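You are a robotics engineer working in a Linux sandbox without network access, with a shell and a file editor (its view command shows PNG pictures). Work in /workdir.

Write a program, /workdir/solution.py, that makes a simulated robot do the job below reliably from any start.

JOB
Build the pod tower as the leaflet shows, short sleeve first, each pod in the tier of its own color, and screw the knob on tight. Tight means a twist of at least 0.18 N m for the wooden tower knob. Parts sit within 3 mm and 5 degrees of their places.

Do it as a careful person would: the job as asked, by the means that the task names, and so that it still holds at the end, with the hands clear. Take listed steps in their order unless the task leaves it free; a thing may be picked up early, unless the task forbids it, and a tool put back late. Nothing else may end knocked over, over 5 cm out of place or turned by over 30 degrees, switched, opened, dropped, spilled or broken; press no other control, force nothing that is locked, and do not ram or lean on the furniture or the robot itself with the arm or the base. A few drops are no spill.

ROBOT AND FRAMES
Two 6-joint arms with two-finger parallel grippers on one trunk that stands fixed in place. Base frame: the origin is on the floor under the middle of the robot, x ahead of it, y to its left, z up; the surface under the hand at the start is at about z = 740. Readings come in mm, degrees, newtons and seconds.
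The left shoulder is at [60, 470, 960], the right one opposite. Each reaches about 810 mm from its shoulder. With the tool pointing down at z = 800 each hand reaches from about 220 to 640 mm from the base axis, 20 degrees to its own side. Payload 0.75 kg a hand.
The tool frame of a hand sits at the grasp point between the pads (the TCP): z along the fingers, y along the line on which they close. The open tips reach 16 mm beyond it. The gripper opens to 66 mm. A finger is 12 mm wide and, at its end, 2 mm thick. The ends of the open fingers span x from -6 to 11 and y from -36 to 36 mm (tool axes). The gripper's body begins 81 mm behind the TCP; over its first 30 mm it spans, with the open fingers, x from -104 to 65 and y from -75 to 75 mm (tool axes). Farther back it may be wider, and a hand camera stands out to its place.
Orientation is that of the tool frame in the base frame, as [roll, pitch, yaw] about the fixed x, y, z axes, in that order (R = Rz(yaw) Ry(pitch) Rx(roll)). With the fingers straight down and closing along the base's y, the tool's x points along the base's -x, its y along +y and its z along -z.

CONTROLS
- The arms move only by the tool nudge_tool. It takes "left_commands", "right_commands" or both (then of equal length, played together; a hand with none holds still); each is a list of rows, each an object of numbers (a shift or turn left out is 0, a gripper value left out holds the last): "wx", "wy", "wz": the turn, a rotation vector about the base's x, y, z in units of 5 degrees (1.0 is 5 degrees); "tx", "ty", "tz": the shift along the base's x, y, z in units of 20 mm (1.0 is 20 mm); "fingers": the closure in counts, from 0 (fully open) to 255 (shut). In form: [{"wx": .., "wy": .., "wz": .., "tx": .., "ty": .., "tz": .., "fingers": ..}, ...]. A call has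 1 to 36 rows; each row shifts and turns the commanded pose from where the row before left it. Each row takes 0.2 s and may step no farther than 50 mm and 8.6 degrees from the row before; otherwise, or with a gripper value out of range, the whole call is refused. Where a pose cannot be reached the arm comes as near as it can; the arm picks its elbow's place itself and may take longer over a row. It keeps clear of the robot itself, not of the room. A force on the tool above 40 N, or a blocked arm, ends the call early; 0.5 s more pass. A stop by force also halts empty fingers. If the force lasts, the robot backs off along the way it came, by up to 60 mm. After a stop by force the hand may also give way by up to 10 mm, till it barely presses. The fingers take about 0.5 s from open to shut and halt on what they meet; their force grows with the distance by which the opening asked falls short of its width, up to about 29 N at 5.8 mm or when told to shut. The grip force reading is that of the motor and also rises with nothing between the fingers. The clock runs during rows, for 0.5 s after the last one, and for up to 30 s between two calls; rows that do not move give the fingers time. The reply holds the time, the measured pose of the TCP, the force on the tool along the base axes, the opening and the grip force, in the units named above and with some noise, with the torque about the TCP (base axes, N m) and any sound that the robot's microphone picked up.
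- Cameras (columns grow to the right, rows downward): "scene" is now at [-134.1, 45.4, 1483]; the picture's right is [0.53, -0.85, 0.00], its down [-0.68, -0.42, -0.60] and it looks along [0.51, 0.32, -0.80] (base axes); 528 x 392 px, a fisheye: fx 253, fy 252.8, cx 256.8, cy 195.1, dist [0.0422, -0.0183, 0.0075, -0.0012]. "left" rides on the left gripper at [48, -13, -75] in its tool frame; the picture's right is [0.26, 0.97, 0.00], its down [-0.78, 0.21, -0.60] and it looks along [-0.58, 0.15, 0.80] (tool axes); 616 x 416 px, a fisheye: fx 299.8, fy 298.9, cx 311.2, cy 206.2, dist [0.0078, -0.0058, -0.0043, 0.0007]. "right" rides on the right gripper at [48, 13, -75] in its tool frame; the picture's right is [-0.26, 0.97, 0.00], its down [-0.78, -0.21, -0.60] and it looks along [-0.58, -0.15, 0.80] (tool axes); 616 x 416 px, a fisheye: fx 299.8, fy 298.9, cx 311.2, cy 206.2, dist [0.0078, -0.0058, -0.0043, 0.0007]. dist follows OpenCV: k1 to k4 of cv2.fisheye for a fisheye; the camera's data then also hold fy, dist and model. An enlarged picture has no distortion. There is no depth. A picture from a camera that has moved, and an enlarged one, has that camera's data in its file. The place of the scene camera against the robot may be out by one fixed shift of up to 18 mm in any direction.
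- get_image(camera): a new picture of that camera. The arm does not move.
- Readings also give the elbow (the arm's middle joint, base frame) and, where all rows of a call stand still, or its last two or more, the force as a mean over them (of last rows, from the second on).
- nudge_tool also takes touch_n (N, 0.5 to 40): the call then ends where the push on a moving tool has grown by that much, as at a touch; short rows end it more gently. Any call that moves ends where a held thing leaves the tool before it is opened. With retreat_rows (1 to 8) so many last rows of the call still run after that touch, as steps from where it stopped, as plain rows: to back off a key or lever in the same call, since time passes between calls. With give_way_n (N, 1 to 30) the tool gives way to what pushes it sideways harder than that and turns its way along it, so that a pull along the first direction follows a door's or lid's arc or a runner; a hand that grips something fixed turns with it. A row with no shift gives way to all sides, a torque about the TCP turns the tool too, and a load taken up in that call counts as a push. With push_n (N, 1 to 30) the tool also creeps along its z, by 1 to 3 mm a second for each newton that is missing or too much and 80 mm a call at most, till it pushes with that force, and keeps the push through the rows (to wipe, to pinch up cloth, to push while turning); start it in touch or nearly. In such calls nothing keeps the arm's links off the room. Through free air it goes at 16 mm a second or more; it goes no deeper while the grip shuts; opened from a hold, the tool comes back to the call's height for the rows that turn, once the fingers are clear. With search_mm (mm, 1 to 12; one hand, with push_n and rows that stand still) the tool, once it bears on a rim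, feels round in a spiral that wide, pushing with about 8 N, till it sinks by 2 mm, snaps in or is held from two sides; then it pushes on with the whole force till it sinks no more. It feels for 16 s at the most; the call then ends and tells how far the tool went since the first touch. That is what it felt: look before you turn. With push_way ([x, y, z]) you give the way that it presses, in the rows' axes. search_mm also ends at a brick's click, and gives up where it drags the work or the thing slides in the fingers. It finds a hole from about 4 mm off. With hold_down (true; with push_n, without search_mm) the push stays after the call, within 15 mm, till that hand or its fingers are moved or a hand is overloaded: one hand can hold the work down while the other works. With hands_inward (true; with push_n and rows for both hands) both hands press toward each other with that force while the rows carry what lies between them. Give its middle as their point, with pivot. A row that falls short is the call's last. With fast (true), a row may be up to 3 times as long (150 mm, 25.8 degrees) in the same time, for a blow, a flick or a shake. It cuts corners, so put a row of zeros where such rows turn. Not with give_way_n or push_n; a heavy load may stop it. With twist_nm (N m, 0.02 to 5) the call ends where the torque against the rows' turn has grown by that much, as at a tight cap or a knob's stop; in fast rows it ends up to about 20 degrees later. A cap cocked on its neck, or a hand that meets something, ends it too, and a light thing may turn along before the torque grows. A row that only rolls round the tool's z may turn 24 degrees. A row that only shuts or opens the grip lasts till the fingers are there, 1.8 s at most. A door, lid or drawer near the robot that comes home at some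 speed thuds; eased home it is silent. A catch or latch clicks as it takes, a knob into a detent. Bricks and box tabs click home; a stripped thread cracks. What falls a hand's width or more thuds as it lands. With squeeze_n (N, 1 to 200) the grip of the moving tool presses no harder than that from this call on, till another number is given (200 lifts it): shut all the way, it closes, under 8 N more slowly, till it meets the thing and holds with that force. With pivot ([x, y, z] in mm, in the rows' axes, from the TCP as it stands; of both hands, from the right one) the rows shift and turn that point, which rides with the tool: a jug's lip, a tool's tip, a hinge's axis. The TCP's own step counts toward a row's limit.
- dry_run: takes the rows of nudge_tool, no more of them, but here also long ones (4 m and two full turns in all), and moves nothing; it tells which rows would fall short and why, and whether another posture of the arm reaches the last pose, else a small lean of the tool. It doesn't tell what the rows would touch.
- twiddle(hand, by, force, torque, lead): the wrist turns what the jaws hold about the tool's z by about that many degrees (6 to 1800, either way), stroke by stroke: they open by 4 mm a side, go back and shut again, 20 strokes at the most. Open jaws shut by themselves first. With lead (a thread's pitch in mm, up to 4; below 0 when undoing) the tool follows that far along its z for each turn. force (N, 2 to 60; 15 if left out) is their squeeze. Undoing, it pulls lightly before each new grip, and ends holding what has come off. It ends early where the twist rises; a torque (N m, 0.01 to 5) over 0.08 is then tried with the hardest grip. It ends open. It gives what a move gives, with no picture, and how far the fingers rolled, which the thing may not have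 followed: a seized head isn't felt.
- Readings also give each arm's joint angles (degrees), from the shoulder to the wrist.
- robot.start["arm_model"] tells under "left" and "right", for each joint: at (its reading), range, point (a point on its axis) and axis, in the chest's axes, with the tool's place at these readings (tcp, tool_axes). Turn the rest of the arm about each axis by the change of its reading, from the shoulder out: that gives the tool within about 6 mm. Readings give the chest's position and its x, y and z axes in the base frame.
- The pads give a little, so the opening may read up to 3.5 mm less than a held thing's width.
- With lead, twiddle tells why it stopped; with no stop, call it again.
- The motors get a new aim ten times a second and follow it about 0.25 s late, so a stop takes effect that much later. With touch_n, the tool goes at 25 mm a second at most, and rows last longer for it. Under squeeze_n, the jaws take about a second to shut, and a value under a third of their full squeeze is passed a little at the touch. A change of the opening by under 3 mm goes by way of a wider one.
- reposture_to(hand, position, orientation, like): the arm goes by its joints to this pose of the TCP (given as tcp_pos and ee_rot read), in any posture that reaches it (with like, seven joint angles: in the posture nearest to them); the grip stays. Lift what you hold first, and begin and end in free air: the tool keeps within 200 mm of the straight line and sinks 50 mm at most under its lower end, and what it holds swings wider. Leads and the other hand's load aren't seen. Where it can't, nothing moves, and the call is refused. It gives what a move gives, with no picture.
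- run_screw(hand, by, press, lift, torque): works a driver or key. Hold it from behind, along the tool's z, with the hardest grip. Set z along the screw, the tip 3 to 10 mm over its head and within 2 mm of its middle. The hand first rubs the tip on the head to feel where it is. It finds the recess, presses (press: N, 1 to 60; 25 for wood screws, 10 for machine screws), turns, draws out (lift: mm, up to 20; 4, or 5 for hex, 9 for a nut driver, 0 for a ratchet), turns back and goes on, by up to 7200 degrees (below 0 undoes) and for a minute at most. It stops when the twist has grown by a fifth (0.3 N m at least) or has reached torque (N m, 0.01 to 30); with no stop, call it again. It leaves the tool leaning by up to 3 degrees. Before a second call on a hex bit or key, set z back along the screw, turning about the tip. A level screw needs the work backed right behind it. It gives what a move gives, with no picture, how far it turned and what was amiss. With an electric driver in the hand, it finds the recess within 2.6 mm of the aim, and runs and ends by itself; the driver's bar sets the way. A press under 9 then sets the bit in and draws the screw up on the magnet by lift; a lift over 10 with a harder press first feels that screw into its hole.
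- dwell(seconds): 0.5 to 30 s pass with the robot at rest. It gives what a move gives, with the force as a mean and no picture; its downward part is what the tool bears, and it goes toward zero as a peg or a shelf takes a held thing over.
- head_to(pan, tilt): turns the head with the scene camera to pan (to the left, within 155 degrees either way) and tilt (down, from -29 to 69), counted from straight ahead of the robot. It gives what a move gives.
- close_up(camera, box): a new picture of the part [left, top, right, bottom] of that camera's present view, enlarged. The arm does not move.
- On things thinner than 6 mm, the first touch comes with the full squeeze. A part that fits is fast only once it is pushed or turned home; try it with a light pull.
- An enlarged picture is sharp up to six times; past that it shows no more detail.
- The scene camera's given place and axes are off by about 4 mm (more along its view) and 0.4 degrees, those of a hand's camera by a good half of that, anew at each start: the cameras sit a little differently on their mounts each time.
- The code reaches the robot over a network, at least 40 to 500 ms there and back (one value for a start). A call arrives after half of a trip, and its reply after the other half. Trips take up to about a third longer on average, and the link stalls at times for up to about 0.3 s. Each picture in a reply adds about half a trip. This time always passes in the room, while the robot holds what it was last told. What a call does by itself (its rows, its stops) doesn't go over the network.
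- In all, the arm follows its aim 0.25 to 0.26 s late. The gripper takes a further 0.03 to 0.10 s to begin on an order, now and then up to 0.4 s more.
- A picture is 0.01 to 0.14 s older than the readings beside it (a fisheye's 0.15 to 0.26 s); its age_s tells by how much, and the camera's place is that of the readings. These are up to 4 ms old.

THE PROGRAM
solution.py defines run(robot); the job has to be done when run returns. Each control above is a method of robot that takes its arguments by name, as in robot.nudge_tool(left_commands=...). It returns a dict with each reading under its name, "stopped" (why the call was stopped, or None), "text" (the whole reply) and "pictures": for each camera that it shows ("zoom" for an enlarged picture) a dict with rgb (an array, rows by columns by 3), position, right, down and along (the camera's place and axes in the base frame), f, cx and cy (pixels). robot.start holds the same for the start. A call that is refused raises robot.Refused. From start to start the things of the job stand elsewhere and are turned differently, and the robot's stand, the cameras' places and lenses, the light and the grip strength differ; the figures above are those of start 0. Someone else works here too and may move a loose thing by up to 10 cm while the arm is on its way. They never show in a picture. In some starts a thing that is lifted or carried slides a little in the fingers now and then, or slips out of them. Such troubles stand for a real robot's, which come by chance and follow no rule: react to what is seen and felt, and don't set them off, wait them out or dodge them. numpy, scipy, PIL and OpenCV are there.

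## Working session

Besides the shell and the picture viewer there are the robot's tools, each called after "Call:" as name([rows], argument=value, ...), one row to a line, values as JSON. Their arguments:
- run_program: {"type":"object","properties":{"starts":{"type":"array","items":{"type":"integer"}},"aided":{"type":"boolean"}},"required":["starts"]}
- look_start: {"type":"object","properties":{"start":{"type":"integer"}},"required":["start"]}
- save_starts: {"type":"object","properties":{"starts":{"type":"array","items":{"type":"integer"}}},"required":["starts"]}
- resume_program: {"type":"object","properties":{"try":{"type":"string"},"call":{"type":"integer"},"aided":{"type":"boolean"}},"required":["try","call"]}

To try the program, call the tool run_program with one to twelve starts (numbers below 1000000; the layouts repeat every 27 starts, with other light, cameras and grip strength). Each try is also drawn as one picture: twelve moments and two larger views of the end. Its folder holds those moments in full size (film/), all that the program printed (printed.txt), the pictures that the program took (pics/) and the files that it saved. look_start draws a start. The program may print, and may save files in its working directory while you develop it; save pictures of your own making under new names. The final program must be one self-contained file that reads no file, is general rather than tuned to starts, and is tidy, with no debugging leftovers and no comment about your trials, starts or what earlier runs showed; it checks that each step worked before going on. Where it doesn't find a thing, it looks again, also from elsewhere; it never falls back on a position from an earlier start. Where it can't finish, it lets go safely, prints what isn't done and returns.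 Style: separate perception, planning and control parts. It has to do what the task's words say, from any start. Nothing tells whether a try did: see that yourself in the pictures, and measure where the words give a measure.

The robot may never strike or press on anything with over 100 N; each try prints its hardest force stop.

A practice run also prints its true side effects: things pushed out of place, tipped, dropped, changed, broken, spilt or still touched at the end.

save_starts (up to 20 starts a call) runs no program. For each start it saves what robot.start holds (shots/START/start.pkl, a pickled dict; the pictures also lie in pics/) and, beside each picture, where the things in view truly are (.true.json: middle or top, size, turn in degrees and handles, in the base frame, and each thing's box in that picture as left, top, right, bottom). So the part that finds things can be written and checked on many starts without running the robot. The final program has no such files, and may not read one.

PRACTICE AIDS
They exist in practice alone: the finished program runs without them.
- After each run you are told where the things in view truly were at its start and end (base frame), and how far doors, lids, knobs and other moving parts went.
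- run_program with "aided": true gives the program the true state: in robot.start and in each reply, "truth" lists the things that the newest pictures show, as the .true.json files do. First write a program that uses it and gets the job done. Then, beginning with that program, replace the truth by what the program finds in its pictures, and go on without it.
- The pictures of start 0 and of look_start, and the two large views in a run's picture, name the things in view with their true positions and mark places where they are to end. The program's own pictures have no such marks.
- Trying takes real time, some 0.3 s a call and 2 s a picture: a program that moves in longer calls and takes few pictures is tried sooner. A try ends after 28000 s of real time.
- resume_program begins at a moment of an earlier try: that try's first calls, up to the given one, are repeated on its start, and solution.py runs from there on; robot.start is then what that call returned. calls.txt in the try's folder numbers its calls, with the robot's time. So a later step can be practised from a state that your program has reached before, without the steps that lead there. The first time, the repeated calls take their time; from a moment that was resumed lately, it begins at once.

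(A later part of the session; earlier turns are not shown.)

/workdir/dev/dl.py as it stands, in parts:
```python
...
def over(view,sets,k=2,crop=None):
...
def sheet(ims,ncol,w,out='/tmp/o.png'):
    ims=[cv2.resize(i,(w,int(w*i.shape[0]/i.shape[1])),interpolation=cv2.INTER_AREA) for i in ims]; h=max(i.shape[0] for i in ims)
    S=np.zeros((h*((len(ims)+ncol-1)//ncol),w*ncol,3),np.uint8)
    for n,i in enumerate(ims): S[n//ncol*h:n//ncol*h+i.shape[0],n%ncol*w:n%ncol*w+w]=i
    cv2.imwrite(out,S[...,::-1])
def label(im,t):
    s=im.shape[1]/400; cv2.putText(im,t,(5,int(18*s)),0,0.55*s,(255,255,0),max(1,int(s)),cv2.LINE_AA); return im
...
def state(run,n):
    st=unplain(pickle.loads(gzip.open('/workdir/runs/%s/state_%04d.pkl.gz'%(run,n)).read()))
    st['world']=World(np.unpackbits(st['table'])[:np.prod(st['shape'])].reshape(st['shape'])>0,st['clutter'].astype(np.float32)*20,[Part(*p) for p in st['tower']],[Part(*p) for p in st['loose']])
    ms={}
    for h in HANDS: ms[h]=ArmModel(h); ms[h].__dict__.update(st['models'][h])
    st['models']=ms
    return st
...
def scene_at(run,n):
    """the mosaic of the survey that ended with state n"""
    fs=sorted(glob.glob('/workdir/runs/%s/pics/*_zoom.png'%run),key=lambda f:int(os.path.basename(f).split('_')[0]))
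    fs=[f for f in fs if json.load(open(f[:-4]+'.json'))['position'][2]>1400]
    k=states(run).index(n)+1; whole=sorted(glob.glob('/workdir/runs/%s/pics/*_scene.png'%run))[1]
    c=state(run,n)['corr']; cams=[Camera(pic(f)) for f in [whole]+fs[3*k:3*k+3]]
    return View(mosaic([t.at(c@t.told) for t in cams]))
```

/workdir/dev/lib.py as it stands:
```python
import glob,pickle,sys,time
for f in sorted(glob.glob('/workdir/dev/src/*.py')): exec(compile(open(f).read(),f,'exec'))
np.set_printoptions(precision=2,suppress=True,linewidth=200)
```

```bash
cd /workdir && cat dev/dbg.py dev/dl.py dev/v8.py
```

```text
# ---------------- development wrapper ----------------
import pickle, time, traceback, os
np.set_printoptions(precision=1, suppress=True, linewidth=220)
NM={'pod tower foot':'foot','short spacer sleeve':'short sleeve','long spacer sleeve':'long sleeve','red tower tier':'red tier','green tower tier':'green tier','dark roast pod':'red pod','decaf pod':'green pod','brass ferrule':'ferrule','wooden tower knob':'knob'}
class D: n=0; t=0; truth={}; f=None; depth=0; b=None; last=None; dumps=0; t0=time.time()
def log(*a):
    if D.f is None: D.f=open('log.txt','w')
    print('%4d %5.0f '%(D.n,D.t)+'  '*D.depth+' '.join(str(x) for x in a),file=D.f,flush=True)
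class Proxy:
    def __init__(s,r): s.r=r; s.start=r.start; s.Refused=r.Refused; D.last=r.start
    def __getattr__(s,name):
        f=getattr(s.r,name)
        def g(**kw):
            try: r=f(**kw)
            except s.r.Refused as e:
                log('REFUSED',name,e); raise
            if D.t>LIMIT: raise Stuck('dev time limit')
            D.n+=1; D.t=r.get('t',D.t); D.last=r
            if 'truth' in r and r.get('pictures'): D.truth=r['truth']
            if r.get('stopped'): log('STOP',r['stopped'])
            for k in r:
                if 'reach' in k or 'sound' in k or 'heard' in k: log('NOTE',k,r[k])
            return r
        return g
def tr(kind,near):
    c=[t for t in (D.truth or []) if NM.get(t['name'])==kind]
    if not c: return None
    return min(c,key=lambda t:norm(np.array(t['centre'])-near))
def cmp(part):
    t=tr(part.kind,part.middle)
    if t is None: return ''
    d=part.middle-np.array(t['centre'])
    if part.kind=='foot': d[2]=0
    if part.kind=='foot': d=(part.pose.to_world([0,0,POST_TOP])-[*t['centre'][:2],909])
    return 'err %s'%d+(' yaw %.1f'%wrap(part.pose.yaw-t['yaw'],90) if part.shape.square else '')+(' lean %.1f/%.0f'%(part.pose.lean,t.get('tilt',0)) if part.pose.lean>0.5 or t.get('tilt') else '')
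def show(x):
    if isinstance(x,Arm): return x.hand
    if isinstance(x,Part): return '%s@%s'%(x.kind,x.pose.p)
    if isinstance(x,Pose): return 'P%s t%.0f'%(x.p,180-x.lean)
    if isinstance(x,Transfer): return 'T(%s tilt%.0f cost%.1f %s)'%(show(x.part),180-(x.part.pose@x.grip).lean,x.cost,show(x.placing))
    if isinstance(x,Placing): return 'Pl(%s %s %s rel%d)'%(x.hand,x.seat.on,x.goal.p,x.release)
    if isinstance(x,Site): return 'Site(%s %s %s)'%(x.pose.p,x.hand,[p.kind for p in x.blockers])
    if isinstance(x,(list,tuple)): return '['+' '.join(show(y) for y in x[:4])+']'
    if isinstance(x,(float,np.floating)): return '%.2f'%x
    if isinstance(x,np.ndarray) and x.size<9: return str(x)
    if isinstance(x,(str,int,bool,np.bool_,type(None))): return str(x)
    return type(x).__name__
def trace(owner,name,after=None,enter=True):
    f=getattr(owner,name) if owner else globals()[name]
    def g(*a,**k):
        args=a[1:] if owner and owner is not Arm else a
        head=name+' '+(' '.join(show(x) for x in args) if enter else show(args[1]) if name=='sight_part' else '')
        if enter: log(head)
        D.depth+=1; c=time.process_time()
        try: r=f(*a,**k)
        finally: D.depth-=1
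        t=after and after(a,r); c=time.process_time()-c
        if t is not None and t is not False and t is not np.False_: log('=>' if enter else head+' =>',t,'(%.0fs)'%c if c>2 else '')
        return r
    if owner: setattr(owner,name,g)
    else: globals()[name]=g
def dump(name,obj):
    pickle.dump(obj,open('%s_%04d.pkl'%(name,D.n),'wb'))
def lite(v): return (v.camera,[(p.kind,p.pose,None if p.kind!='fingers' else p.shape) for p in v.screens])
def flat(parts): return [(p.kind,p.pose) for p in parts]
def after_survey(a,r):
    b=a[0]; w=b.world
    s='tower %d loose %d missing %s'%(len(w.tower),len(w.loose),w.missing(b.loads))
    if D.truth and w.tower:
        s+=' | foot '+cmp(w.foot)+' skews %s'%['%.1f/%s'%(w.skew(p),tr(p.kind,p.middle) and tr('foot',p.middle) and wrap(tr(p.kind,p.middle)['yaw']-tr('foot',p.middle)['yaw'],90)) for p in w.tower[1:] if p.shape.square]
        bad=[(p.kind,cmp(p)) for p in w.loose if tr(p.kind,p.middle) and norm(p.middle-tr(p.kind,p.middle)['centre'])>5]
        if bad: s+=' | BAD %s'%bad
    save_state(b)
    return s
def save_state(b):
    w=b.world
    st=dict(n=D.n,models={h:a.model.__dict__ for h,a in b.arms.items()},corr=b.eyes.correction,tower=flat(w.tower),loose=flat(w.loose),table=np.packbits(w.table),shape=w.table.shape,
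        clutter=(w.clutter/20).astype(np.uint8),loads={h:(a.load and (a.load.kind,a.load.pose)) for h,a in b.arms.items()},
        misc={k:v for k,v in b.__dict__.items() if isinstance(v,(int,float,bool,np.bool_))})
    import gzip; gzip.open('state_%04d.pkl.gz'%D.n,'wb',compresslevel=1).write(pickle.dumps(plain(st)))
def plain(x):
    if isinstance(x,Pose): return ('POSE',x.p,x.R)
    if isinstance(x,Part): return ('PART',x.kind,plain(x.pose),[s.corners for s in x.shape.solids] if x.kind=='fingers' else None)
    if isinstance(x,Camera): return ('CAM',plain(x.__dict__))
    if isinstance(x,Sight): return ('VIEW',plain(x.camera),plain(x.screens))
    if isinstance(x,World): return ('WORLD',x.table,(x.clutter/20).astype(np.uint8),plain(x.tower),plain(x.loose))
    if isinstance(x,dict): return {k:plain(v) for k,v in x.items()}
    if isinstance(x,list): return [plain(v) for v in x]
    if isinstance(x,tuple): return tuple(plain(v) for v in x)
    return x
def unplain(x):
    if isinstance(x,tuple) and x and isinstance(x[0],str):
        if x[0]=='POSE': return Pose(x[1],x[2])
        if x[0]=='PART':
            if x[3] is None: return Part(x[1],unplain(x[2]))
            return fingers_at(unplain(x[2]),2*abs(x[3][0][:,1]).min()-(len(x[3])>2))
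        if x[0]=='CAM':
            c=Camera.__new__(Camera); c.__dict__.update(unplain(x[1])); return c
        if x[0]=='VIEW': return View(unplain(x[1]),unplain(x[2]))
        if x[0]=='WORLD': return World(x[1],x[2].astype(np.float32)*20,unplain(x[3]),unplain(x[4]))
    if isinstance(x,dict): return {k:unplain(v) for k,v in x.items()}
    if isinstance(x,list): return [unplain(v) for v in x]
    if isinstance(x,tuple): return tuple(unplain(v) for v in x)
    return x
def keep(name,a,r):
    if KEEP: pickle.dump(plain((a,r,D.truth)),open('%s_%04d.pkl'%(name,D.n),'wb'))
    return ''
LIMIT=1500; KEEP=True; MOVES=[]
def install():
    for n in ('pick','place','drag','turn_knob','seek','resume_knob','catch_thread'):
        if hasattr(Builder,n): trace(Builder,n)
    trace(Builder,'survey',after_survey,False); trace(Builder,'set_up',after_survey,False)
    for n in ('stroke','tighten'): trace(Builder,n,lambda a,r:'%s twist %.2f q5 %.0f z %.1f'%(r,a[1].twist,a[1].q[5],a[1].tool.p[2]),False)
    trace(Arm,'settle',lambda a,r:'%s miss %s'%(r,-a[0].miss(a[1],a[2])),False)
    trace(Arm,'glide',lambda a,r:'%s miss %s'%(r,-a[0].miss(a[1],a[2])),False)
    trace(Arm,'lower',lambda a,r:'%s miss %s F %s'%(r,a[0].tool.p-a[1].p,a[0].reply[a[0].hand+'_ft_force']),False)
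    trace(Arm,'fingers',lambda a,r:a[1]==0 and a[0].opening,False)
    trace(None,'choose_site',lambda a,r:show(r),False)
    trace(None,'sight_part',lambda a,r:'%.2f moved %s %s'%(r[1],r[0].pose.p-a[1].pose.p,cmp(r[0]))+keep('part',a,r),False)
    trace(None,'sight_load',lambda a,r:'%.2f moved %s turned %s %s'%(r[1],r[0].middle-a[2].middle,turn_of(r[0].pose.R@a[2].pose.R.T),cmp(r[0].moved(a[1])))+keep('load',a,r),False)
    trace(None,'sight_tower',lambda a,r:'%.2f tip moved %s yaw %.1f %s'%(r[1],r[0].to_world(a[1].tip)-a[1].tip,r[0].yaw,cmp(a[2].moved(r[0])))+keep('tower',a,r),False)
    trace(None,'seating',lambda a,r:r[1]>0.4 and '%.2f moved %s yaw %.1f %s'%(r[1],r[0].pose.p-a[2].pose.p,wrap(r[0].pose.yaw-a[2].pose.yaw,90),cmp(r[0])),False)
    fo=Arm.follow
    def follow(s,path,rest=0,contact=False,**o):
        if not np.isfinite(path).all(): log('NAN PATH'); return False
        q0=s.q; _,aim,slack=s.rows_along(path); r=fo(s,path,rest,contact,**o)
        if len(path)==1 and contact and rest==2 or len(path)==0: log('creep q5 %.1f twist %.2f'%(s.q[5],s.twist))
        MOVES.append((D.n,s.hand,q0,np.array(path),aim,slack,s.q,contact,s.load and s.load.kind,rest,r,s.reply[s.hand+'_ft_force'],s.reply[s.hand+'_ft_torque'])); return r
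    Arm.follow=follow
    init=Builder.__init__
    def new(s,*a): init(s,*a); D.b=s
    Builder.__init__=new
    si=Setback.__init__
    def sinit(s,*a): si(s,*a); log('SETBACK',*a)
    Setback.__init__=sinit
def load_state(b,path):
    import gzip; st=unplain(pickle.loads(gzip.open(path).read())); D.n=st['n']
    for h,a in b.arms.items():
        a.model.__dict__.update(st['models'][h]); a.load=st['loads'][h] and Part(*st['loads'][h])
    b.eyes.correction=st['corr']; b.__dict__.update(st['misc'])
    b.believe(World(np.unpackbits(st['table'])[:np.prod(st['shape'])].reshape(st['shape'])>0,st['clutter'].astype(np.float32)*20,[Part(*p) for p in st['tower']],[Part(*p) for p in st['loose']]))
    return st
RESUME=None
_run=run
def run(robot):
    install()
    if RESUME:
        def set_up(b): b.eyes.face_table(); load_state(b,RESUME); b.eyes.scene()
        Builder.set_up=set_up
    try: _run(Proxy(robot))
    except Exception:
        log(traceback.format_exc()); print(traceback.format_exc()[-700:])
    pickle.dump(MOVES,open('moves.pkl','wb'))
    log('END real %.0f cpu %.0f'%(time.time()-D.t0,time.process_time()))
exec(open('/workdir/dev/lib.py').read())
exec(open('/workdir/dev/dbg.py').read().split("RESUME=None")[0])
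def ld(f): return unplain(pickle.load(open(f,'rb')))
def over(view,sets,k=2,crop=None):
    im=cv2.resize(np.clip((view.camera.rgb/255.)**0.7*255,0,255).astype(np.uint8),None,fx=k,fy=k,interpolation=cv2.INTER_CUBIC)
    allp=[]
    for parts,col in sets:
        px=view.edges(parts)[1]; allp.append(px)
        for u in px: cv2.circle(im,tuple((((u+0.5)*k-0.5)*16).astype(int).tolist()),18,col,-1,cv2.LINE_AA,4)
    if crop:
        px=np.concatenate(allp)*k; c=(px.min(0)+px.max(0))/2; h=int(np.ptp(px,axis=0).max()/2+crop)
        im=cv2.getRectSubPix(im,(2*h,2*h),tuple(c.tolist()))
    return im
def sheet(ims,ncol,w,out='/tmp/o.png'):
    ims=[cv2.resize(i,(w,int(w*i.shape[0]/i.shape[1])),interpolation=cv2.INTER_AREA) for i in ims]; h=max(i.shape[0] for i in ims)
    S=np.zeros((h*((len(ims)+ncol-1)//ncol),w*ncol,3),np.uint8)
    for n,i in enumerate(ims): S[n//ncol*h:n//ncol*h+i.shape[0],n%ncol*w:n%ncol*w+w]=i
    cv2.imwrite(out,S[...,::-1])
def label(im,t):
    s=im.shape[1]/400; cv2.putText(im,t,(5,int(18*s)),0,0.55*s,(255,255,0),max(1,int(s)),cv2.LINE_AA); return im
import json,gzip,os
def pic(f):
    d=json.load(open(f[:-4]+'.json')); d['rgb']=cv2.imread(f)[...,::-1].copy(); return d
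def state(run,n):
    st=unplain(pickle.loads(gzip.open('/workdir/runs/%s/state_%04d.pkl.gz'%(run,n)).read()))
    st['world']=World(np.unpackbits(st['table'])[:np.prod(st['shape'])].reshape(st['shape'])>0,st['clutter'].astype(np.float32)*20,[Part(*p) for p in st['tower']],[Part(*p) for p in st['loose']])
    ms={}
    for h in HANDS: ms[h]=ArmModel(h); ms[h].__dict__.update(st['models'][h])
    st['models']=ms
    return st
def states(run): return sorted(int(f[-11:-7]) for f in glob.glob('/workdir/runs/%s/state_*'%run))
def scene_at(run,n):
    """the mosaic of the survey that ended with state n"""
    fs=sorted(glob.glob('/workdir/runs/%s/pics/*_zoom.png'%run),key=lambda f:int(os.path.basename(f).split('_')[0]))
    fs=[f for f in fs if json.load(open(f[:-4]+'.json'))['position'][2]>1400]
    k=states(run).index(n)+1; whole=sorted(glob.glob('/workdir/runs/%s/pics/*_scene.png'%run))[1]
    c=state(run,n)['corr']; cams=[Camera(pic(f)) for f in [whole]+fs[3*k:3*k+3]]
    return View(mosaic([t.at(c@t.told) for t in cams]))
# offline planning rehearsal on saved surveys
exec(open('/workdir/dev/v2.py').read().split("if __name__")[0])
models={h:ArmModel(h) for h in HANDS}
def desc(p): 
    t=p.part.pose@p.grip; return '%s%s t%d c%.1f r%d'%(''.join(w[0] for w in p.part.kind.split()),p.placing.hand[0].upper(),180-t.lean+.5,p.cost,p.placing.release)
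for s in map(int,sys.argv[1:]):
    out=pickle.load(open(glob.glob(f'/workdir/runs/02[01]_start{s}/survey.pkl')[0],'rb')); t0=time.time()
    v=View(mosaic([Camera(p) for p,t in out])); w=first_world(v); txt=[]
    def apply(w,p):
        w=w.without(p.part); q=Part(p.part.kind,p.placing.seat.pose)
        return replace(w,loose=w.loose+[q]) if p.placing.seat.on=='table' else replace(w,tower=w.tower+[q])
    print(s,'foot',w.foot.pose.p[:2].round(),'missing',w.missing())
    for i in range(12):
        pl=Planner(w,models); site=choose_site(pl)
        if site is None: txt.append('NO SITE'); break
        if site.blockers:
            p=plan_relay(pl,site.blockers[0],site)
            if p is None: txt.append('NO RELAY '+site.blockers[0].kind); break
            txt.append('clear '+desc(p)); w=apply(w,p)
        elif site.hand: txt.append('drag %s t%d to %s %s'%(site.hand,180-site.tool.lean+.5,site.pose.p[:2],spans(site.pose.p).round())); w=replace(w,tower=[w.foot.at(site.pose)])
        else:
            bad=[p for p in w.loose if not ready(pl,p,site)]
            if not bad: break
            p=plan_relay(pl,bad[0],site)
            if p is None: txt.append('NO RELAY2 '+bad[0].kind); break
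            txt.append('early '+desc(p)); w=apply(w,p)
    print('   ',' | '.join(txt),'%.0fs'%(time.time()-t0)); txt=[]
    for i in range(22):
        kind,_=w.open_seats()
        if kind is None: break
        pl=Planner(w,models); parts=[p for p in w.loose if p.kind==kind]
        if not parts: txt.append('MISSING'); break
        p=pl.transfer(parts,tower_seats(w)) or plan_relay(pl,parts[0],Site(w.foot.pose,footprint(w.foot.corners),[]))
        if p is None: txt.append('FAIL '+kind); break
        txt.append(('relay ' if p.placing.seat.on=='table' else '')+desc(p)); w=apply(w,p)
    print('   ',' | '.join(txt),'%.0fs'%(time.time()-t0))
```

```bash
cd /workdir && ls runs | tail -8; cut -c1-190 runs/025_start4/log.txt | grep -v "creep" | head -230
```

```text
023_start3
024_start2
025_start1
025_start2
025_start3
025_start4
025_start5
025_start6
  49   138 set_up  => tower 1 loose 14 missing [] | foot err [-3.4  4.2 -0. ] yaw 1.1 skews [] | BAD [('red tier', 'err [-5.1  5.  -0. ] yaw 1.1'), ('red pod', 'err [-1.1  4.9 -0. ]'), ('red
  49   138 choose_site  => Site([415.  90. 740.] left []) 
  49   138 drag Site([415.  90. 740.] left [])
  52   150   sight_part foot@[486.6  -3.8 740. ] => 0.80 moved [ 0.7 -0.1 -0.7] err [-2.7  4.2 -0.7] yaw 1.0 
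  54   153   settle  => True miss [ 0.1 -0.6  0.9] 
  55   154   fingers  => 8.8 
  63   168 survey  => tower 1 loose 14 missing [] | foot err [-4.4  2.3 -0. ] yaw 0.4 skews [] | BAD [('red tier', 'err [-5.1  5.  -0. ] yaw 1.1'), ('red pod', 'err [-1.1  4.9 -0. ]'), ('red
  63   168 choose_site  => Site([407.6  94.3 740. ] None []) 
  63   168 pick T(knob@[450.4 202.7 740. ] tilt0 cost0.1 Pl(left table [400. 240. 740.] rel0))
  66   176   sight_part knob@[450.4 202.7 740. ] => 0.02 moved [ -9.2 -10.    0.1] err [ 16.1 -77.4   1.1] lean 0.0/70 
  66   176   SETBACK the knob is no longer where it was
  70   180 survey  => tower 1 loose 14 missing [] | foot err [-4.5  2.1 -0. ] yaw 0.3 skews [] | BAD [('red tier', 'err [-5.1  4.9 -0. ] yaw 1.1'), ('red pod', 'err [-6.6  4.9 -0. ]'), ('gre
  70   180 choose_site  => Site([407.5  94.1 740. ] None []) 
  70   180 pick T(short sleeve@[ 409. -116.  740.] tilt40 cost2.2 Pl(right post [407.5  94.1 754. ] rel40))
  73   198   sight_part short sleeve@[ 409. -116.  740.] => 0.76 moved [ 0.3  0.9 -0.9] err [-1.7  2.9 -0.9] 
  75   202   settle  => True miss [ 0.1 -0.6 -0. ] 
  76   203   fingers  => 19.5 
  77   205 place Pl(right post [407.5  94.1 754. ] rel40)
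  83   214   sight_load  => 0.89 moved [-1.3 -0.6  0.6] turned [-0.2  2.1  0.2] err [-4.1  4.5 -1.1] lean 2.7/1 
  83   214   sight_tower  => 0.59 tip moved [-1.7 -1.1  0.7] yaw -0.0 err [-6.2  1.   0.7] yaw 0.3 
  90   221   glide  => True miss [-0.2 -0.3 -1. ] 
  91   222   lower  => True miss [ 0.6 -0.6  0.5] F [0.3, -0.1, 1.2] 
  92   222   sight_load  => 0.82 moved [ 0.2  0.5 -0.6] turned [ 0.1  0.1 -0.1] err [-4.6  3.4 -0.5] lean 1.1/3 
  93   227   lower  => True miss [1.2 0.7 2.9] F [0.7, 1.5, 1.5] 
 100   237   seating  => 0.75 moved [ 0.1 -0.   0.3] yaw -0.0 err [-4.9  2.3  0.3] 
 100   237 survey  => tower 2 loose 13 missing [] | foot err [-4.   3.3 -0. ] yaw 0.3 skews [] | BAD [('red tier', 'err [-5.1  5.  -0. ] yaw 1.1'), ('red pod', 'err [-1.1  4.9 -0. ]'), ('red
 100   237 pick T(red tier@[592.9 210.  740. ] tilt20 cost1.8 Pl(left post [408.   94.3 782. ] rel40))
 103   244   sight_part red tier@[592.9 210.  740. ] => 0.86 moved [-0.7  0.3  0.7] err [-5.8  5.4  0.7] yaw 1.1 
 105   247   settle  => True miss [ 0.4  0.4 -0.4] 
 106   248   fingers  => 18.5 
 107   250 place Pl(left post [408.   94.3 782. ] rel40)
 113   260   sight_load  => 0.82 moved [-1.2 -0.3  0.2] turned [ 0.  -0.6  0.3] err [-4.4  3.6  0.9] yaw -0.0 lean 0.8/0 
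 113   260   sight_tower  => 0.80 tip moved [ 2.   0.2 -0.9] yaw 0.0 err [-2.   3.5 -0.9] yaw 0.4 
 117   264   glide  => True miss [-0.1  0.2  0.5] 
 118   266   lower  => True miss [ 1.2 -1.1  1.4] F [0.3, -0.1, 0.0] 
 119   266   sight_load  => 0.83 moved [-0.   0.1  0.1] turned [-0.   0.3 -0.1] err [-4.5  3.   0.4] yaw 0.6 lean 0.8/1 
 120   269     STOP stopped in row 10 (left hand): the force on the tool passed its limit at 44 N (the readings are from after the stop); the commanded pose is now the measured one
 120   269   lower  => False miss [-1.6 -1.3 36.3] F [0.2, -1.0, -2.2] 
 120   269   SETBACK could not slide the red tier down the post
 125   276 survey  => tower 2 loose 12 missing [] | foot err [-4.2  2.5 -0. ] yaw 0.3 skews [] | BAD [('red pod', 'err [-1.1  5.  -0. ]'), ('red pod', 'err [-4.8  1.7  0. ]'), ('red pod', 'e
 125   276 place Pl(left post [407.8  94.5 782. ] rel40)
 131   292   sight_load  => 0.79 moved [ 0.2  0.2 -3.2] turned [0.7 3.1 0.3] err [-4.5  2.9  0.5] yaw 0.6 lean 2.9/3 
 131   292   sight_tower  => 0.69 tip moved [ 2.1  0.1 -0.8] yaw 0.2 err [-2.1  2.6 -0.8] yaw 0.5 
 135   297   glide  => True miss [0.2 0.3 0.4] 
 136   299   lower  => True miss [ 0.8 -0.5  0.4] F [0.0, -0.3, -0.4] 
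 137   299   sight_load  => 0.84 moved [ 0.1 -0.2 -0.1] turned [ 0.1  0.2 -0.1] err [-4.   3.   0.7] yaw 0.1 lean 0.4/1 
 138   302     STOP stopped in row 8 (left hand): the force on the tool passed its limit at 55 N (the readings are from after the stop); the commanded pose is now the measured one
 138   302   lower  => False miss [-0.4 -1.2 52.8] F [-3.4, 2.3, 4.4] 
 138   302   SETBACK could not slide the red tier down the post
 143   308 survey  => tower 2 loose 12 missing [] | foot err [-4.   2.5 -0. ] yaw 0.6 skews [] | BAD [('red pod', 'err [-1.1  4.9 -0. ]'), ('red pod', 'err [-4.7  1.6  0. ]'), ('red pod', 'e
 143   308 place Pl(left post [408.   94.5 782. ] rel47)
 149   320   sight_load  => 0.78 moved [1.1 0.3 4.7] turned [-0.5  2.5 -0.2] err [-4.1  2.9  1.2] yaw 0.2 lean 2.3/2 
 149   320   sight_tower  => 0.73 tip moved [ 1.6  0.3 -0.6] yaw -0.1 err [-2.5  2.8 -0.6] yaw 0.5 
 157   327   glide  => True miss [ 0.1 -0.2 -1.7] 
 158   329   lower  => True miss [0.9 2.  0.9] F [1.0, -0.2, 0.3] 
 159   329   sight_load  => 0.74 moved [-0.   0.   0.4] turned [-0.1  0.2 -0.1] err [-4.   3.1  0.9] yaw 0.8 lean 0.6/0 
 160   332   lower  => True miss [-1.2 -0.4  0.8] F [-0.2, -1.2, 0.0] 
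 167   341   seating  => 0.86 moved [ 0.  -0.   0.1] yaw 0.0 err [-4.3  3.1  0.1] yaw 0.4 
 167   341 survey  => tower 3 loose 12 missing [] | foot err [-3.3  2.1 -0. ] yaw 0.3 skews ['0.0/0.0'] | BAD [('red pod', 'err [-1.1  4.9 -0. ]'), ('red pod', 'err [-4.7  1.7  0. ]'), ('red
 167   341 pick T(red pod@[ 416.3 -281.   740. ] tilt30 cost1.0 Pl(right tier [376.8  58.2 759. ] rel6))
 170   352   sight_part red pod@[ 416.3 -281.   740. ] => 0.90 moved [1.5 1.4 0.5] err [1.8 4.5 0.5] 
 172   355   settle  => True miss [-0.  -0.2  0.2] 
 173   356   fingers  => 43.9 
 174   358 place Pl(right tier [376.8  58.2 759. ] rel6)
 177   369   sight_load  => 0.87 moved [-0.5  0.1 -0.4] turned [ 0.   0.7 -0. ] err [-4.7  1.9 -0.2] lean 0.6/0 
 177   369   sight_tower  => 0.78 tip moved [-0.8  0.6 -0.5] yaw 0.3 err [-4.8  3.5 -0.5] yaw 0.7 
 179   372   settle  => True miss [-0.1  0.3 -1.6] 
 180   374   lower  => True miss [-0.6  0.8  1.9] F [-0.5, 1.2, 1.3] 
 183   377   glide  => True miss [-0.4 -0.4  0.3] 
 190   386   seating  => 0.91 moved [0.2 0.1 0.7] yaw -0.0 err [-3.5  2.4 -0.3] 
 190   386 survey  => tower 4 loose 11 missing [] | foot err [-3.   2.4 -0. ] yaw 0.5 skews ['0.3/0.0'] | BAD [('red pod', 'err [-1.1  4.9 -0. ]'), ('red pod', 'err [-4.8  1.7  0. ]'), ('red
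 190   386 pick T(red pod@[532.4 383.  740. ] tilt30 cost1.0 Pl(left tier [440.7 130.6 759. ] rel6))
 193   394   sight_part red pod@[532.4 383.  740. ] => 0.41 moved [ 0.7 -0.   1. ] err [-5.9  4.9  1. ] 
 193   394   SETBACK the red pod is no longer where it was
 197   399 survey  => tower 4 loose 11 missing [] | foot err [-3.   2.3 -0. ] yaw 0.3 skews ['0.5/0.0'] | BAD [('green pod', 'err [-2.6  5.1  0. ]'), ('green pod', 'err [-6.4  3.4  0. ]'), (
 197   399 pick T(red pod@[532.4 382.9 740. ] tilt30 cost1.1 Pl(left tier [440.7 130.4 759. ] rel6))
 200   408   sight_part red pod@[532.4 382.9 740. ] => 0.46 moved [ 0.7 -0.1  1. ] err [-5.9  4.8  1. ] 
 207   415   settle  => True miss [0.4 0.6 0.5] 
 208   417   fingers  => 44.5 
 209   419 place Pl(left tier [440.7 130.4 759. ] rel6)
 211   422   sight_load  => 0.93 moved [-0.1 -0.2 -0.2] turned [ 0.3  0.1 -0.2] err [-4.3  3.8  1.2] lean 0.5/1 
 211   422   sight_tower  => 0.89 tip moved [-1.2 -0.2  1.1] yaw -0.1 err [-4.5  3.1  1.1] yaw 0.7 
 213   425   settle  => True miss [-0.4  0.1 -0.7] 
 214   427   lower  => True miss [-0.2 -0.7  0.4] F [0.3, 0.1, 0.8] 
 218   430   glide  => False miss [-0.6 -0.8 -1.2] 
 225   439   seating  => 0.94 moved [ 0.2 -0.2  0.2] yaw 0.0 err [-3.9  3.6 -0.8] 
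 225   439 survey  => tower 5 loose 10 missing [] | foot err [-2.9  2.  -0. ] yaw 0.2 skews ['0.2/0.0'] | BAD [('red pod', 'err [-4.8  1.6  0. ]'), ('green pod', 'err [-2.6  5.1  0. ]'), ('g
 225   439 pick T(red pod@[327.2 192.6 740. ] tilt30 cost1.1 Pl(left tier [373.1 125.9 759. ] rel6))
 228   449   sight_part red pod@[327.2 192.6 740. ] => 0.79 moved [ 0.4 -0.1  0.6] err [-4.4  1.5  0.6] 
 230   452   settle  => True miss [-0.  -0.4 -0.2] 
 231   454   fingers  => 43.9 
 232   456 place Pl(left tier [373.1 125.9 759. ] rel6)
 234   459   sight_load  => 0.90 moved [-0.   0.1 -0.4] turned [-0.1  0.5  0. ] err [-3.7  3.8  1.4] lean 0.5/0 
 234   459   sight_tower  => 0.76 tip moved [-1.1 -0.7  1.1] yaw -0.1 err [-4.7  3.3  1.1] yaw 0.2 lean 0.5/0 
 236   462   settle  => True miss [-0.5  0.  -0.8] 
 237   464   lower  => True miss [ 0.4 -1.1  0.6] F [-0.5, -0.5, 0.5] 
 241   467   glide  => False miss [-0.5  0.6 -1.7] 
 248   476   seating  => 0.96 moved [-0.   0.3  0.1] yaw -0.0 err [-3.3  2.5 -0.9] 
 248   476 survey  => tower 6 loose 9 missing [] | foot err [-3.1  2.2 -0. ] yaw 0.4 skews ['0.1/0.0'] | BAD [('green pod', 'err [-2.6  5.2  0. ]'), ('green pod', 'err [-6.4  3.5  0. ]'), ('
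 248   476 pick T(red pod@[ 566.9 -109.2  740. ] tilt30 cost1.2 Pl(right tier [444.9  62.3 759. ] rel6))
 251   483   sight_part red pod@[ 566.9 -109.2  740. ] => 0.90 moved [-0.6  0.5  0.7] err [-1.7  5.3  0.7] 
 253   487   settle  => True miss [-0.2  0.1  0.2] 
 254   488   fingers  => 44.5 
 255   490 place Pl(right tier [444.9  62.3 759. ] rel6)
 257   497   sight_load  => 0.93 moved [ 0.3 -0.4 -0.2] turned [-0.2 -0.4  0.1] err [-4.6  2.9  0.1] lean 0.8/0 
 257   497   sight_tower  => 0.74 tip moved [0.  0.  0.5] yaw 0.8 err [-4.9  3.1  0.5] yaw 1.2 
 258   500   settle  => True miss [ 0.5 -0.9 -0.3] 
 259   502   lower  => True miss [-0.1  0.1 -0.8] F [-0.2, 0.3, 0.5] 
 263   505   glide  => False miss [-0.7 -0.7 -3.1] 
 270   514   seating  => 0.93 moved [0.2 0.1 0.2] yaw 0.0 err [-3.2  3.5 -0.8] 
 270   514 survey  => tower 7 loose 8 missing [] | foot err [-3.2  2.3 -0. ] yaw 0.4 skews ['0.1/0.0'] | BAD [('green pod', 'err [-2.6  5.2  0. ]'), ('green pod', 'err [-6.4  3.4  0. ]'), ('
 270   514 pick T(long sleeve@[311.1  11.5 740. ] tilt0 cost0.1 Pl(left post [408.8  94.3 806. ] rel0))
 274   532   sight_part long sleeve@[311.1  11.5 740. ] => 0.87 moved [ 0.3  0.  -0.7] err [-3.5  1.6 -0.7] 
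 276   535   settle  => True miss [ 0.6 -0.5 -0.1] 
 277   536   fingers  => 18.7 
 278   538 place Pl(left post [408.8  94.3 806. ] rel0)
 284   546   sight_load  => 0.89 moved [-0.   0.1 -0.6] turned [-0.5  0.1  0. ] err [-3.8  2.3 -0.5] lean 0.9/1 
 284   546   sight_tower  => 0.73 tip moved [-0.3  0.1  1.2] yaw -0.1 err [-3.5  2.4  1.2] yaw 0.3 
 295   555   glide  => False miss [ 0.3  0.4 -1.1] 
 295   555   SETBACK could not line up the long sleeve
 300   560 survey  => tower 7 loose 7 missing [] | foot err [-3.2  2.3 -0. ] yaw 0.4 skews ['0.0/0.0'] | BAD [('green pod', 'err [-2.6  5.2  0. ]'), ('green pod', 'err [-6.4  3.4  0. ]'), ('
 300   560 place Pl(left post [408.8  94.3 806. ] rel0)
 306   572   sight_load  => 0.94 moved [ 1.2  1.1 -0.6] turned [-0.  -0.1 -0. ] err [-5.1  3.4  0.4] 
 306   572   sight_tower  => 0.69 tip moved [-1.8  1.   0.4] yaw 0.1 err [-5.   3.3  0.4] yaw 0.5 
 309   575   glide  => True miss [0.2 0.4 0.3] 
 310   577   lower  => True miss [-0.4  0.3  3.1] F [1.4, -0.3, -0.2] 
 311   577   sight_load  => 0.94 moved [-0.2 -0.2  0.1] turned [ 0.  -0.1 -0. ] err [-5.   2.7  0.3] 
 312   581   lower  => True miss [ 0.5 -0.8  4.9] F [0.1, -0.8, 0.6] 
 319   592   seating  => 0.92 moved [-0.2  0.2 -0.9] yaw -0.0 err [-3.6  2.6 -0.9] lean 0.6/0 
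 319   592 survey  => tower 8 loose 7 missing [] | foot err [-3.2  2.5 -0. ] yaw 0.4 skews ['0.0/0.0'] | BAD [('green pod', 'err [-2.6  5.3  0. ]'), ('green pod', 'err [-6.4  3.4  0. ]'), ('
 319   592 pick T(green tier@[ 548.1 -303.2  740. ] tilt40 cost1.2 Pl(right post [408.8  94.4 860. ] rel0))
 322   600   sight_part green tier@[ 548.1 -303.2  740. ] => 0.80 moved [0.3 1.  1.5] err [1.3 4.8 1.5] yaw 0.1 
 326   605   settle  => True miss [-0.4  0.2 -1.5] 
 327   606   fingers  => 17.9 
 328   608 place Pl(right post [408.8  94.4 860. ] rel0)
 331   617   sight_load  => 0.73 moved [ 0.4 -0.3 -0.9] turned [-0.1  0.1 -0.1] err [-5.2  2.4  0. ] yaw 1.0 
 331   617   sight_tower  => 0.00 tip moved [-6. -6.  0.] yaw 0.0 err [-9.2 -3.5 -0. ] yaw 0.4 
 331   617   SETBACK could not find the tower where it was
 335   624 survey  => tower 8 loose 5 missing ['knob'] | foot err [-3.2  2.4 -0. ] yaw 0.4 skews ['0.1/0.0'] | BAD [('green pod', 'err [-2.6  5.2  0. ]'), ('green pod', 'err [-6.4  3.4  0. ]
 335   624 place Pl(right post [408.8  94.4 860. ] rel0)
 337   637   sight_load  => 0.75 moved [1.5 0.  2.7] turned [ 0.1 -0.5 -0.3] err [-5.3  2.7 -0.2] yaw 0.4 
 337   637   sight_tower  => 0.00 tip moved [-6. -6.  0.] yaw 0.0 err [-9.2 -3.6 -0. ] yaw 0.4 
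 337   637   SETBACK could not find the tower where it was
 341   644 survey  => tower 8 loose 6 missing [] | foot err [-3.2  2.4 -0. ] yaw 0.4 skews ['0.1/0.0'] | BAD [('green pod', 'err [-2.6  5.2  0. ]'), ('green pod', 'err [-6.4  3.4  0. ]'), ('
 341   644 place Pl(right post [408.8  94.4 860. ] rel0)
 345   659   sight_load  => 0.74 moved [ 0.1 -0.2 -0.1] turned [-0.1  0.  -0.1] err [-4.5  2.5  0.5] yaw 0.7 
 345   659   sight_tower  => 0.75 tip moved [-0.6  0.7  0.2] yaw 0.1 err [-3.8  3.1  0.2] yaw 0.5 lean 0.5/0 
 348   662   glide  => True miss [-0.3 -0.2  0.8] 
 349   664   lower  => True miss [ 0.2 -0.7 -0.8] F [-1.1, -1.0, 0.6] 
 350   664   sight_load  => 0.75 moved [-0.1  0.2  0. ] turned [0.1 0.  0.1] err [-5.2  3.   0.4] yaw 0.3 lean 1.1/1 
 351   667   lower  => True miss [0.1 0.1 2.5] F [0.7, -0.6, 0.7] 
 358   676   seating  => 0.87 moved [0.1 0.  0. ] yaw -0.4 err [-4.   2.9  0. ] yaw 0.7 
 358   676 survey  => tower 9 loose 6 missing [] | foot err [-3.   2.9 -0. ] yaw 1.2 skews ['0.0/0.0', '-0.4/0.0'] | BAD [('green pod', 'err [-2.6  5.3  0. ]'), ('green pod', 'err [-6.4  3.5
 358   676 pick T(green pod@[436.6 322.5 740. ] tilt0 cost0.5 Pl(left tier [377.3  58.8 837. ] rel3))
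 361   683   sight_part green pod@[436.6 322.5 740. ] => 0.96 moved [0.2 0.3 1.4] err [-6.1  3.8  1.4] 
 363   687   settle  => True miss [ 0.   0.  -0.1] 
 364   688   fingers  => 44.5 
 365   690 place Pl(left tier [377.3  58.8 837. ] rel3)
 367   696   sight_load  => 0.94 moved [0.5 0.4 0.1] turned [ 0.  1. -0.] err [-3.7  2.6  1.3] lean 1.0/0 
 367   696   sight_tower  => 0.87 tip moved [-0.6 -0.3  1. ] yaw -0.1 err [-4.5  2.8  1. ] yaw 0.6 
 368   699   settle  => True miss [-1.  -0.4  1.4] 
 369   702   lower  => True miss [0.  0.2 0.1] F [0.4, 0.1, 0.7] 
 372   704   glide  => True miss [ 0.5 -0.3  0.3] 
 379   715   seating  => 0.94 moved [ 0.  -0.3 -0. ] yaw 0.0 err [-2.3  2.6 -1. ] 
 379   715 survey  => tower 10 loose 5 missing [] | foot err [-3.6  2.2 -0. ] yaw 0.2 skews ['0.3/0.0', '0.6/0.0'] | BAD [('green pod', 'err [-2.6  5.2  0. ]'), ('knob', 'err [-6.2  2.7  0.8
 379   715 pick T(green pod@[ 329.5 -212.9  740. ] tilt30 cost1.2 Pl(right tier [444.6  62.6 837. ] rel6))
 382   725   sight_part green pod@[ 329.5 -212.9  740. ] => 0.91 moved [0.4 0.6 0.4] err [-0.1  2.7  0.4] 
 384   728   settle  => True miss [-0.5 -0.5  0. ] 
 385   729   fingers  => 44.5 
 386   731 place Pl(right tier [444.6  62.6 837. ] rel6)
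 389   741   sight_load  => 0.85 moved [0.  0.1 0.2] turned [-0.4 -0.3  0.2] err [-5.   3.   0.2] lean 0.7/1 
 389   741   sight_tower  => 0.72 tip moved [-1.5  0.   0.3] yaw -0.3 err [-5.   3.   0.3] yaw 0.6 
 392   745   settle  => True miss [-0.   0.6  0.1] 
 393   747   lower  => True miss [0.3 0.9 4.4] F [-0.2, 0.4, 0.9] 
 397   750   glide  => False miss [-0.1 -0.6  0.8] 
 404   759   seating  => 0.95 moved [ 0.1  0.1 -0. ] yaw -0.0 err [-3.3  3.  -0. ] lean 0.5/2 
 404   759 survey  => tower 11 loose 4 missing [] | foot err [-3.2  2.8 -0. ] yaw 1.1 skews ['-0.0/0.0', '1.0/2.0'] | BAD [('green pod', 'err [-2.6  5.2  0. ]'), ('knob', 'err [-6.2  2.6  0.
 404   759 pick T(green pod@[ 397.8 -348.3  740. ] tilt40 cost1.4 Pl(right tier [372.  125.7 837. ] rel3))
 407   769   sight_part green pod@[ 397.8 -348.3  740. ] => 0.68 moved [0.7 0.9 0.9] err [1.5 3.7 0.9] 
 409   772   settle  => True miss [-0.3  0.1 -0.5] 
 410   774   fingers  => 44.5 
 411   776 place Pl(right tier [372.  125.7 837. ] rel3)
 412   779   STOP stopped in row 13 (right hand): the held thing left the tool; the commanded pose is now the measured one
 412   779   NOTE heard thud
 412   779   SETBACK the green pod slipped out of the fingers
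 416   785 survey  => tower 11 loose 3 missing ['knob'] | foot err [-3.2  2.7 -0. ] yaw 0.9 skews ['0.0/0.0', '1.3/2.0'] | BAD [('green pod', 'err [-2.6  5.2  0. ]')] (9s)
 416   785 pick T(green pod@[605.4   7.2 740. ] tilt50 cost3.1 Pl(right tier [371.9 125.4 837. ] rel3))
 419   802   sight_part green pod@[605.4   7.2 740. ] => 0.94 moved [-0.6  0.1  0.5] err [-3.2  5.3  0.5] 
 421   805   settle  => True miss [ 0.8  0.2 -0.3] 
 422   806   fingers  => 43.9 
 423   808 place Pl(right tier [371.9 125.4 837. ] rel3)
 425   815   sight_load  => 0.79 moved [-0.3  0.2 -0.2] turned [ 0.  -0.4 -0. ] err [-5.7  3.  -1. ] lean 0.6/0 
 425   815   sight_tower  => 0.76 tip moved [-1.9 -0.3  0.6] yaw 0.5 err [-5.2  2.9  0.6] yaw 0.7 lean 0.9/2 
 427   819   settle  => True miss [-0.4 -0.1 -1. ] 
 428   821   lower  => True miss [ 0.7 -0.1  3.2] F [0.4, 0.0, 1.8] 
 432   824   glide  => False miss [-0.4  0.  -1.6] 
 439   834   seating  => 0.94 moved [0.5 0.8 2.2] yaw -0.0 err [-5.1  2.   1.2] 
 439   834 survey  => tower 12 loose 3 missing [] | foot err [-4.4  1.3 -0. ] yaw 0.0 skews ['-1.0/0.0', '-0.9/-4.0'] | BAD [('knob', 'err [-6.1  2.6  0.8] lean 71.6/71')] (6s)
 439   834 SETBACK found no way to move the green pod
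 442   834 survey  => tower 12 loose 3 missing [] | foot err [-3.5  2.1 -0. ] yaw 0.4 skews ['-0.0/0.0', '-2.7/-4.0'] | BAD [('knob', 'err [-6.2  2.8  0.8] lean 71.6/71')] 
 442   834 SETBACK found no way to move the green pod
 445   834 survey  => tower 12 loose 3 missing [] | foot err [-3.2  2.3 -0. ] yaw 0.5 skews ['0.0/0.0', '-2.9/-4.0'] | BAD [('knob', 'err [-6.2  2.5  0.8] lean 71.6/71')] 
 445   834 SETBACK found no way to move the green pod
 448   834 survey  => tower 12 loose 3 missing [] | foot err [-3.2  2.3 -0. ] yaw 0.7 skews ['-0.2/0.0', '-3.1/-4.0'] | BAD [('knob', 'err [-6.1  2.6  0.8] lean 71.6/71')] 
 448   834 SETBACK found no way to move the green pod
 451   834 survey  => tower 12 loose 3 missing [] | foot err [-3.1  2.3 -0. ] yaw 1.0 skews ['-0.5/0.0', '-3.4/-4.0'] | BAD [('knob', 'err [-6.2  2.5  0.8] lean 71.6/71')] 
 451   834 SETBACK found no way to move the green pod
 454   834 survey  => tower 12 loose 3 missing [] | foot err [-3.1  2.3 -0. ] yaw 0.1 skews ['0.4/0.0', '-2.5/-4.0'] | BAD [('knob', 'err [-6.2  2.6  0.8] lean 71.6/71')] 
 454   834 SETBACK found no way to move the green pod
 457   834 survey  => tower 12 loose 3 missing [] | foot err [-3.2  2.3 -0. ] yaw 0.2 skews ['0.4/0.0', '-2.6/-4.0'] | BAD [('knob', 'err [-6.2  2.6  0.8] lean 71.6/71')] 
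 457   834 SETBACK found no way to move the green pod
 460   834 survey  => tower 12 loose 3 missing [] | foot err [-3.2  2.3 -0.1] yaw 0.2 skews ['0.3/0.0', '-2.6/-4.0'] | BAD [('knob', 'err [-6.2  2.6  0.8] lean 71.6/71')] 
 460   834 SETBACK found no way to move the green pod
 460   834 END real 1458 cpu 136
```

```bash
cd /workdir && ls runs/025_start4 | grep -v pkl; cat runs/025_start4/printed.txt | head -30; sed -n 55,72p runs/025_start4/calls.txt | cut -c1-200; ls runs/025_start4/film; echo; cut -c1-170 runs/025_start6/log.txt | grep -v creep | grep -E "SETBACK|STOP|pick|choose|drag|END|survey" | cut -c1-130
```

```text
calls.txt
film
film.png
log.txt
pics
printed.txt
solution.py
Setback: the knob is no longer where it was.
Setback: could not slide the red tier down the post.
Setback: could not slide the red tier down the post.
Setback: the red pod is no longer where it was.
Setback: could not line up the long sleeve.
Setback: could not find the tower where it was.
Setback: could not find the tower where it was.
Setback: the green pod slipped out of the fingers.
Setback: found no way to move the green pod.
Setback: found no way to move the green pod.
Setback: found no way to move the green pod.
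Setback: found no way to move the green pod.
Setback: found no way to move the green pod.
Setback: found no way to move the green pod.
Setback: found no way to move the green pod.
Setback: found no way to move the green pod.
Not done: found no way to move the green pod.
55 154.4 s nudge_tool
56 159.2 s nudge_tool
57 159.9 s nudge_tool
58 160.9 s nudge_tool
59 162.8 s nudge_tool
60 168.1 s nudge_tool
61 168.1 s close_up
62 168.2 s close_up
63 168.3 s close_up
64 172.0 s nudge_tool
65 176.2 s nudge_tool
66 176.2 s get_image
67 180.5 s nudge_tool
68 180.6 s close_up
69 180.6 s close_up
70 180.7 s close_up
71 191.3 s nudge_tool
72 198.1 s nudge_tool
00_0s.png
01_21s.png
02_75s.png
03_107s.png
04_145s.png
05_212s.png
06_269s.png
07_374s.png
08_462s.png
09_572s.png
10_796s.png
11_867s.png

  46   121 choose_site  => Site([460. 135. 740.] left ['green pod', 'short sleeve']) 
  46   121 pick T(green pod@[519.7 157.5 740. ] tilt10 cost0.0 Pl(left table [480. 320. 740.] rel0))
  49   132   SETBACK the green pod is no longer where it was
  53   137 survey  => tower 1 loose 14 missing [] | foot err [-3.9 -3.1  0. ] yaw -0.0 skews [] 
  53   137 choose_site  => Site([460. 135. 740.] left ['short sleeve', 'green pod']) 
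  53   137 pick T(short sleeve@[483.8 230.3 740. ] tilt10 cost0.1 Pl(left table [480. 300. 740.] rel0))
  73   178 survey  => tower 1 loose 14 missing [] | foot err [-3.9 -3.1  0. ] yaw -0.1 skews [] 
  73   178 choose_site  => Site([460. 135. 740.] left ['green pod']) 
  73   178 pick T(green pod@[430.7 170.9 740. ] tilt10 cost0.1 Pl(left table [420. 340. 740.] rel0))
  92   219 survey  => tower 1 loose 14 missing [] | foot err [-3.9 -3.1  0. ] yaw -0.1 skews [] 
  92   219 choose_site  => Site([460. 135. 740.] left []) 
  92   219 drag Site([460. 135. 740.] left [])
 107   247 survey  => tower 1 loose 14 missing [] | foot err [-2.9 -2.9  0. ] yaw -0.6 skews [] 
 107   247 choose_site  => Site([457.1 142.1 740. ] None []) 
 107   247 pick T(knob@[ 391.  -157.5  740. ] tilt40 cost1.5 Pl(left table [520. 360. 740.] rel0))
 117   274   STOP stopped in row 36 (left hand): the held thing left the tool; the commanded pose is now the measured one
 117   274   SETBACK the knob slipped out of the fingers
 121   279 survey  => tower 1 loose 14 missing [] | foot err [-2.8 -2.8  0. ] yaw -0.5 skews [] 
 121   279 choose_site  => Site([457.2 142.2 740. ] None []) 
 121   279 pick T(short sleeve@[481.  298.6 740. ] tilt30 cost2.7 Pl(left post [457.2 142.2 754. ] rel54))
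 149   329 survey  => tower 2 loose 13 missing [] | foot err [-2.5 -3.3 -0. ] yaw -0.4 skews [] 
 149   329 pick T(red tier@[677.7 218.1 740. ] tilt40 cost1.7 Pl(left post [457.5 141.7 782. ] rel10))
 158   347   SETBACK could not find the tower where it was
 162   352 survey  => tower 2 loose 12 missing [] | foot err [-2.5 -3.3 -0. ] yaw -0.3 skews [] 
 164   358   SETBACK could not find the tower where it was
 168   363 survey  => tower 2 loose 12 missing [] | foot err [-2.6 -3.1 -0. ] yaw -0.4 skews [] 
 170   369   SETBACK could not find the tower where it was
 174   374 survey  => tower 2 loose 12 missing [] | foot err [-2.6 -3.1 -0. ] yaw -0.3 skews [] 
 188   399 survey  => tower 2 loose 13 missing [] | foot err [-2.5 -3.3 -0. ] yaw -0.3 skews [] 
 188   399 pick T(red tier@[562.2 520.7 740. ] tilt10 cost1.9 Pl(left post [457.5 141.7 782. ] rel47))
 213   437 survey  => tower 3 loose 12 missing [] | foot err [-1.4 -2.6 -0. ] yaw -0.3 skews ['-0.1/0.0'] 
 213   437 pick T(red pod@[458.1 417.8 740. ] tilt30 cost1.0 Pl(left tier [486.4 181.5 759. ] rel6))
 235   476 survey  => tower 4 loose 11 missing [] | foot err [-1.5 -3.  -0. ] yaw -0.4 skews ['-1.1/-1.0'] 
 235   476 pick T(red pod@[412.2 237.2 740. ] tilt30 cost1.0 Pl(left tier [429.9 103.3 759. ] rel6))
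 260   522 survey  => tower 5 loose 10 missing [] | foot err [-1.1 -3.  -0. ] yaw -0.6 skews ['-0.6/-1.0'] 
 260   522 pick T(red pod@[ 482.7 -207.3  740. ] tilt50 cost2.7 Pl(right tier [497.6 113.5 759. ] rel3))
 286   566 survey  => tower 6 loose 9 missing [] | foot err [-1.4 -3.  -0. ] yaw -0.4 skews ['-1.3/-1.0'] 
 286   566 SETBACK found no way to move the red pod
 289   566 survey  => tower 6 loose 9 missing [] | foot err [-1.4 -3.  -0. ] yaw -0.5 skews ['-1.2/-1.0'] 
 289   566 SETBACK found no way to move the red pod
 292   566 survey  => tower 6 loose 9 missing [] | foot err [-1.4 -3.  -0. ] yaw -0.5 skews ['-1.3/-1.0'] 
 292   566 SETBACK found no way to move the red pod
 295   566 survey  => tower 6 loose 9 missing [] | foot err [-1.4 -3.  -0. ] yaw -0.5 skews ['-1.2/-1.0'] 
 295   566 SETBACK found no way to move the red pod
 298   566 survey  => tower 6 loose 9 missing [] | foot err [-1.4 -3.   0. ] yaw -0.5 skews ['-1.2/-1.0'] 
 298   566 SETBACK found no way to move the red pod
 301   566 survey  => tower 6 loose 9 missing [] | foot err [-1.4 -3.   0. ] yaw -0.5 skews ['-1.2/-1.0'] 
 301   566 SETBACK found no way to move the red pod
 304   566 survey  => tower 6 loose 9 missing [] | foot err [-1.4 -3.   0. ] yaw -0.5 skews ['-1.3/-1.0'] 
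 304   566 SETBACK found no way to move the red pod
 307   566 survey  => tower 6 loose 9 missing [] | foot err [-1.4 -3.   0. ] yaw -0.5 skews ['-1.2/-1.0'] 
 307   566 SETBACK found no way to move the red pod
 307   566 END real 899 cpu 69
```

```bash
cd /workdir && cat dev/lib.py; cat > /tmp/a.py <<'E'
exec(open('/workdir/dev/dl.py').read())
ims=[]
for n in (49,63,70):
    v=scene_at('025_start4',n); st=state('025_start4',n)
    im=over(v,[(st['world'].parts,(255,255,0))],1)
    ims.append(label(im[200:650,350:950].copy(),str(n)))
sheet(ims,3,600)
E
python /tmp/a.py
```

```text
import glob,pickle,sys,time
for f in sorted(glob.glob('/workdir/dev/src/*.py')): exec(compile(open(f).read(),f,'exec'))
np.set_printoptions(precision=2,suppress=True,linewidth=200)
```

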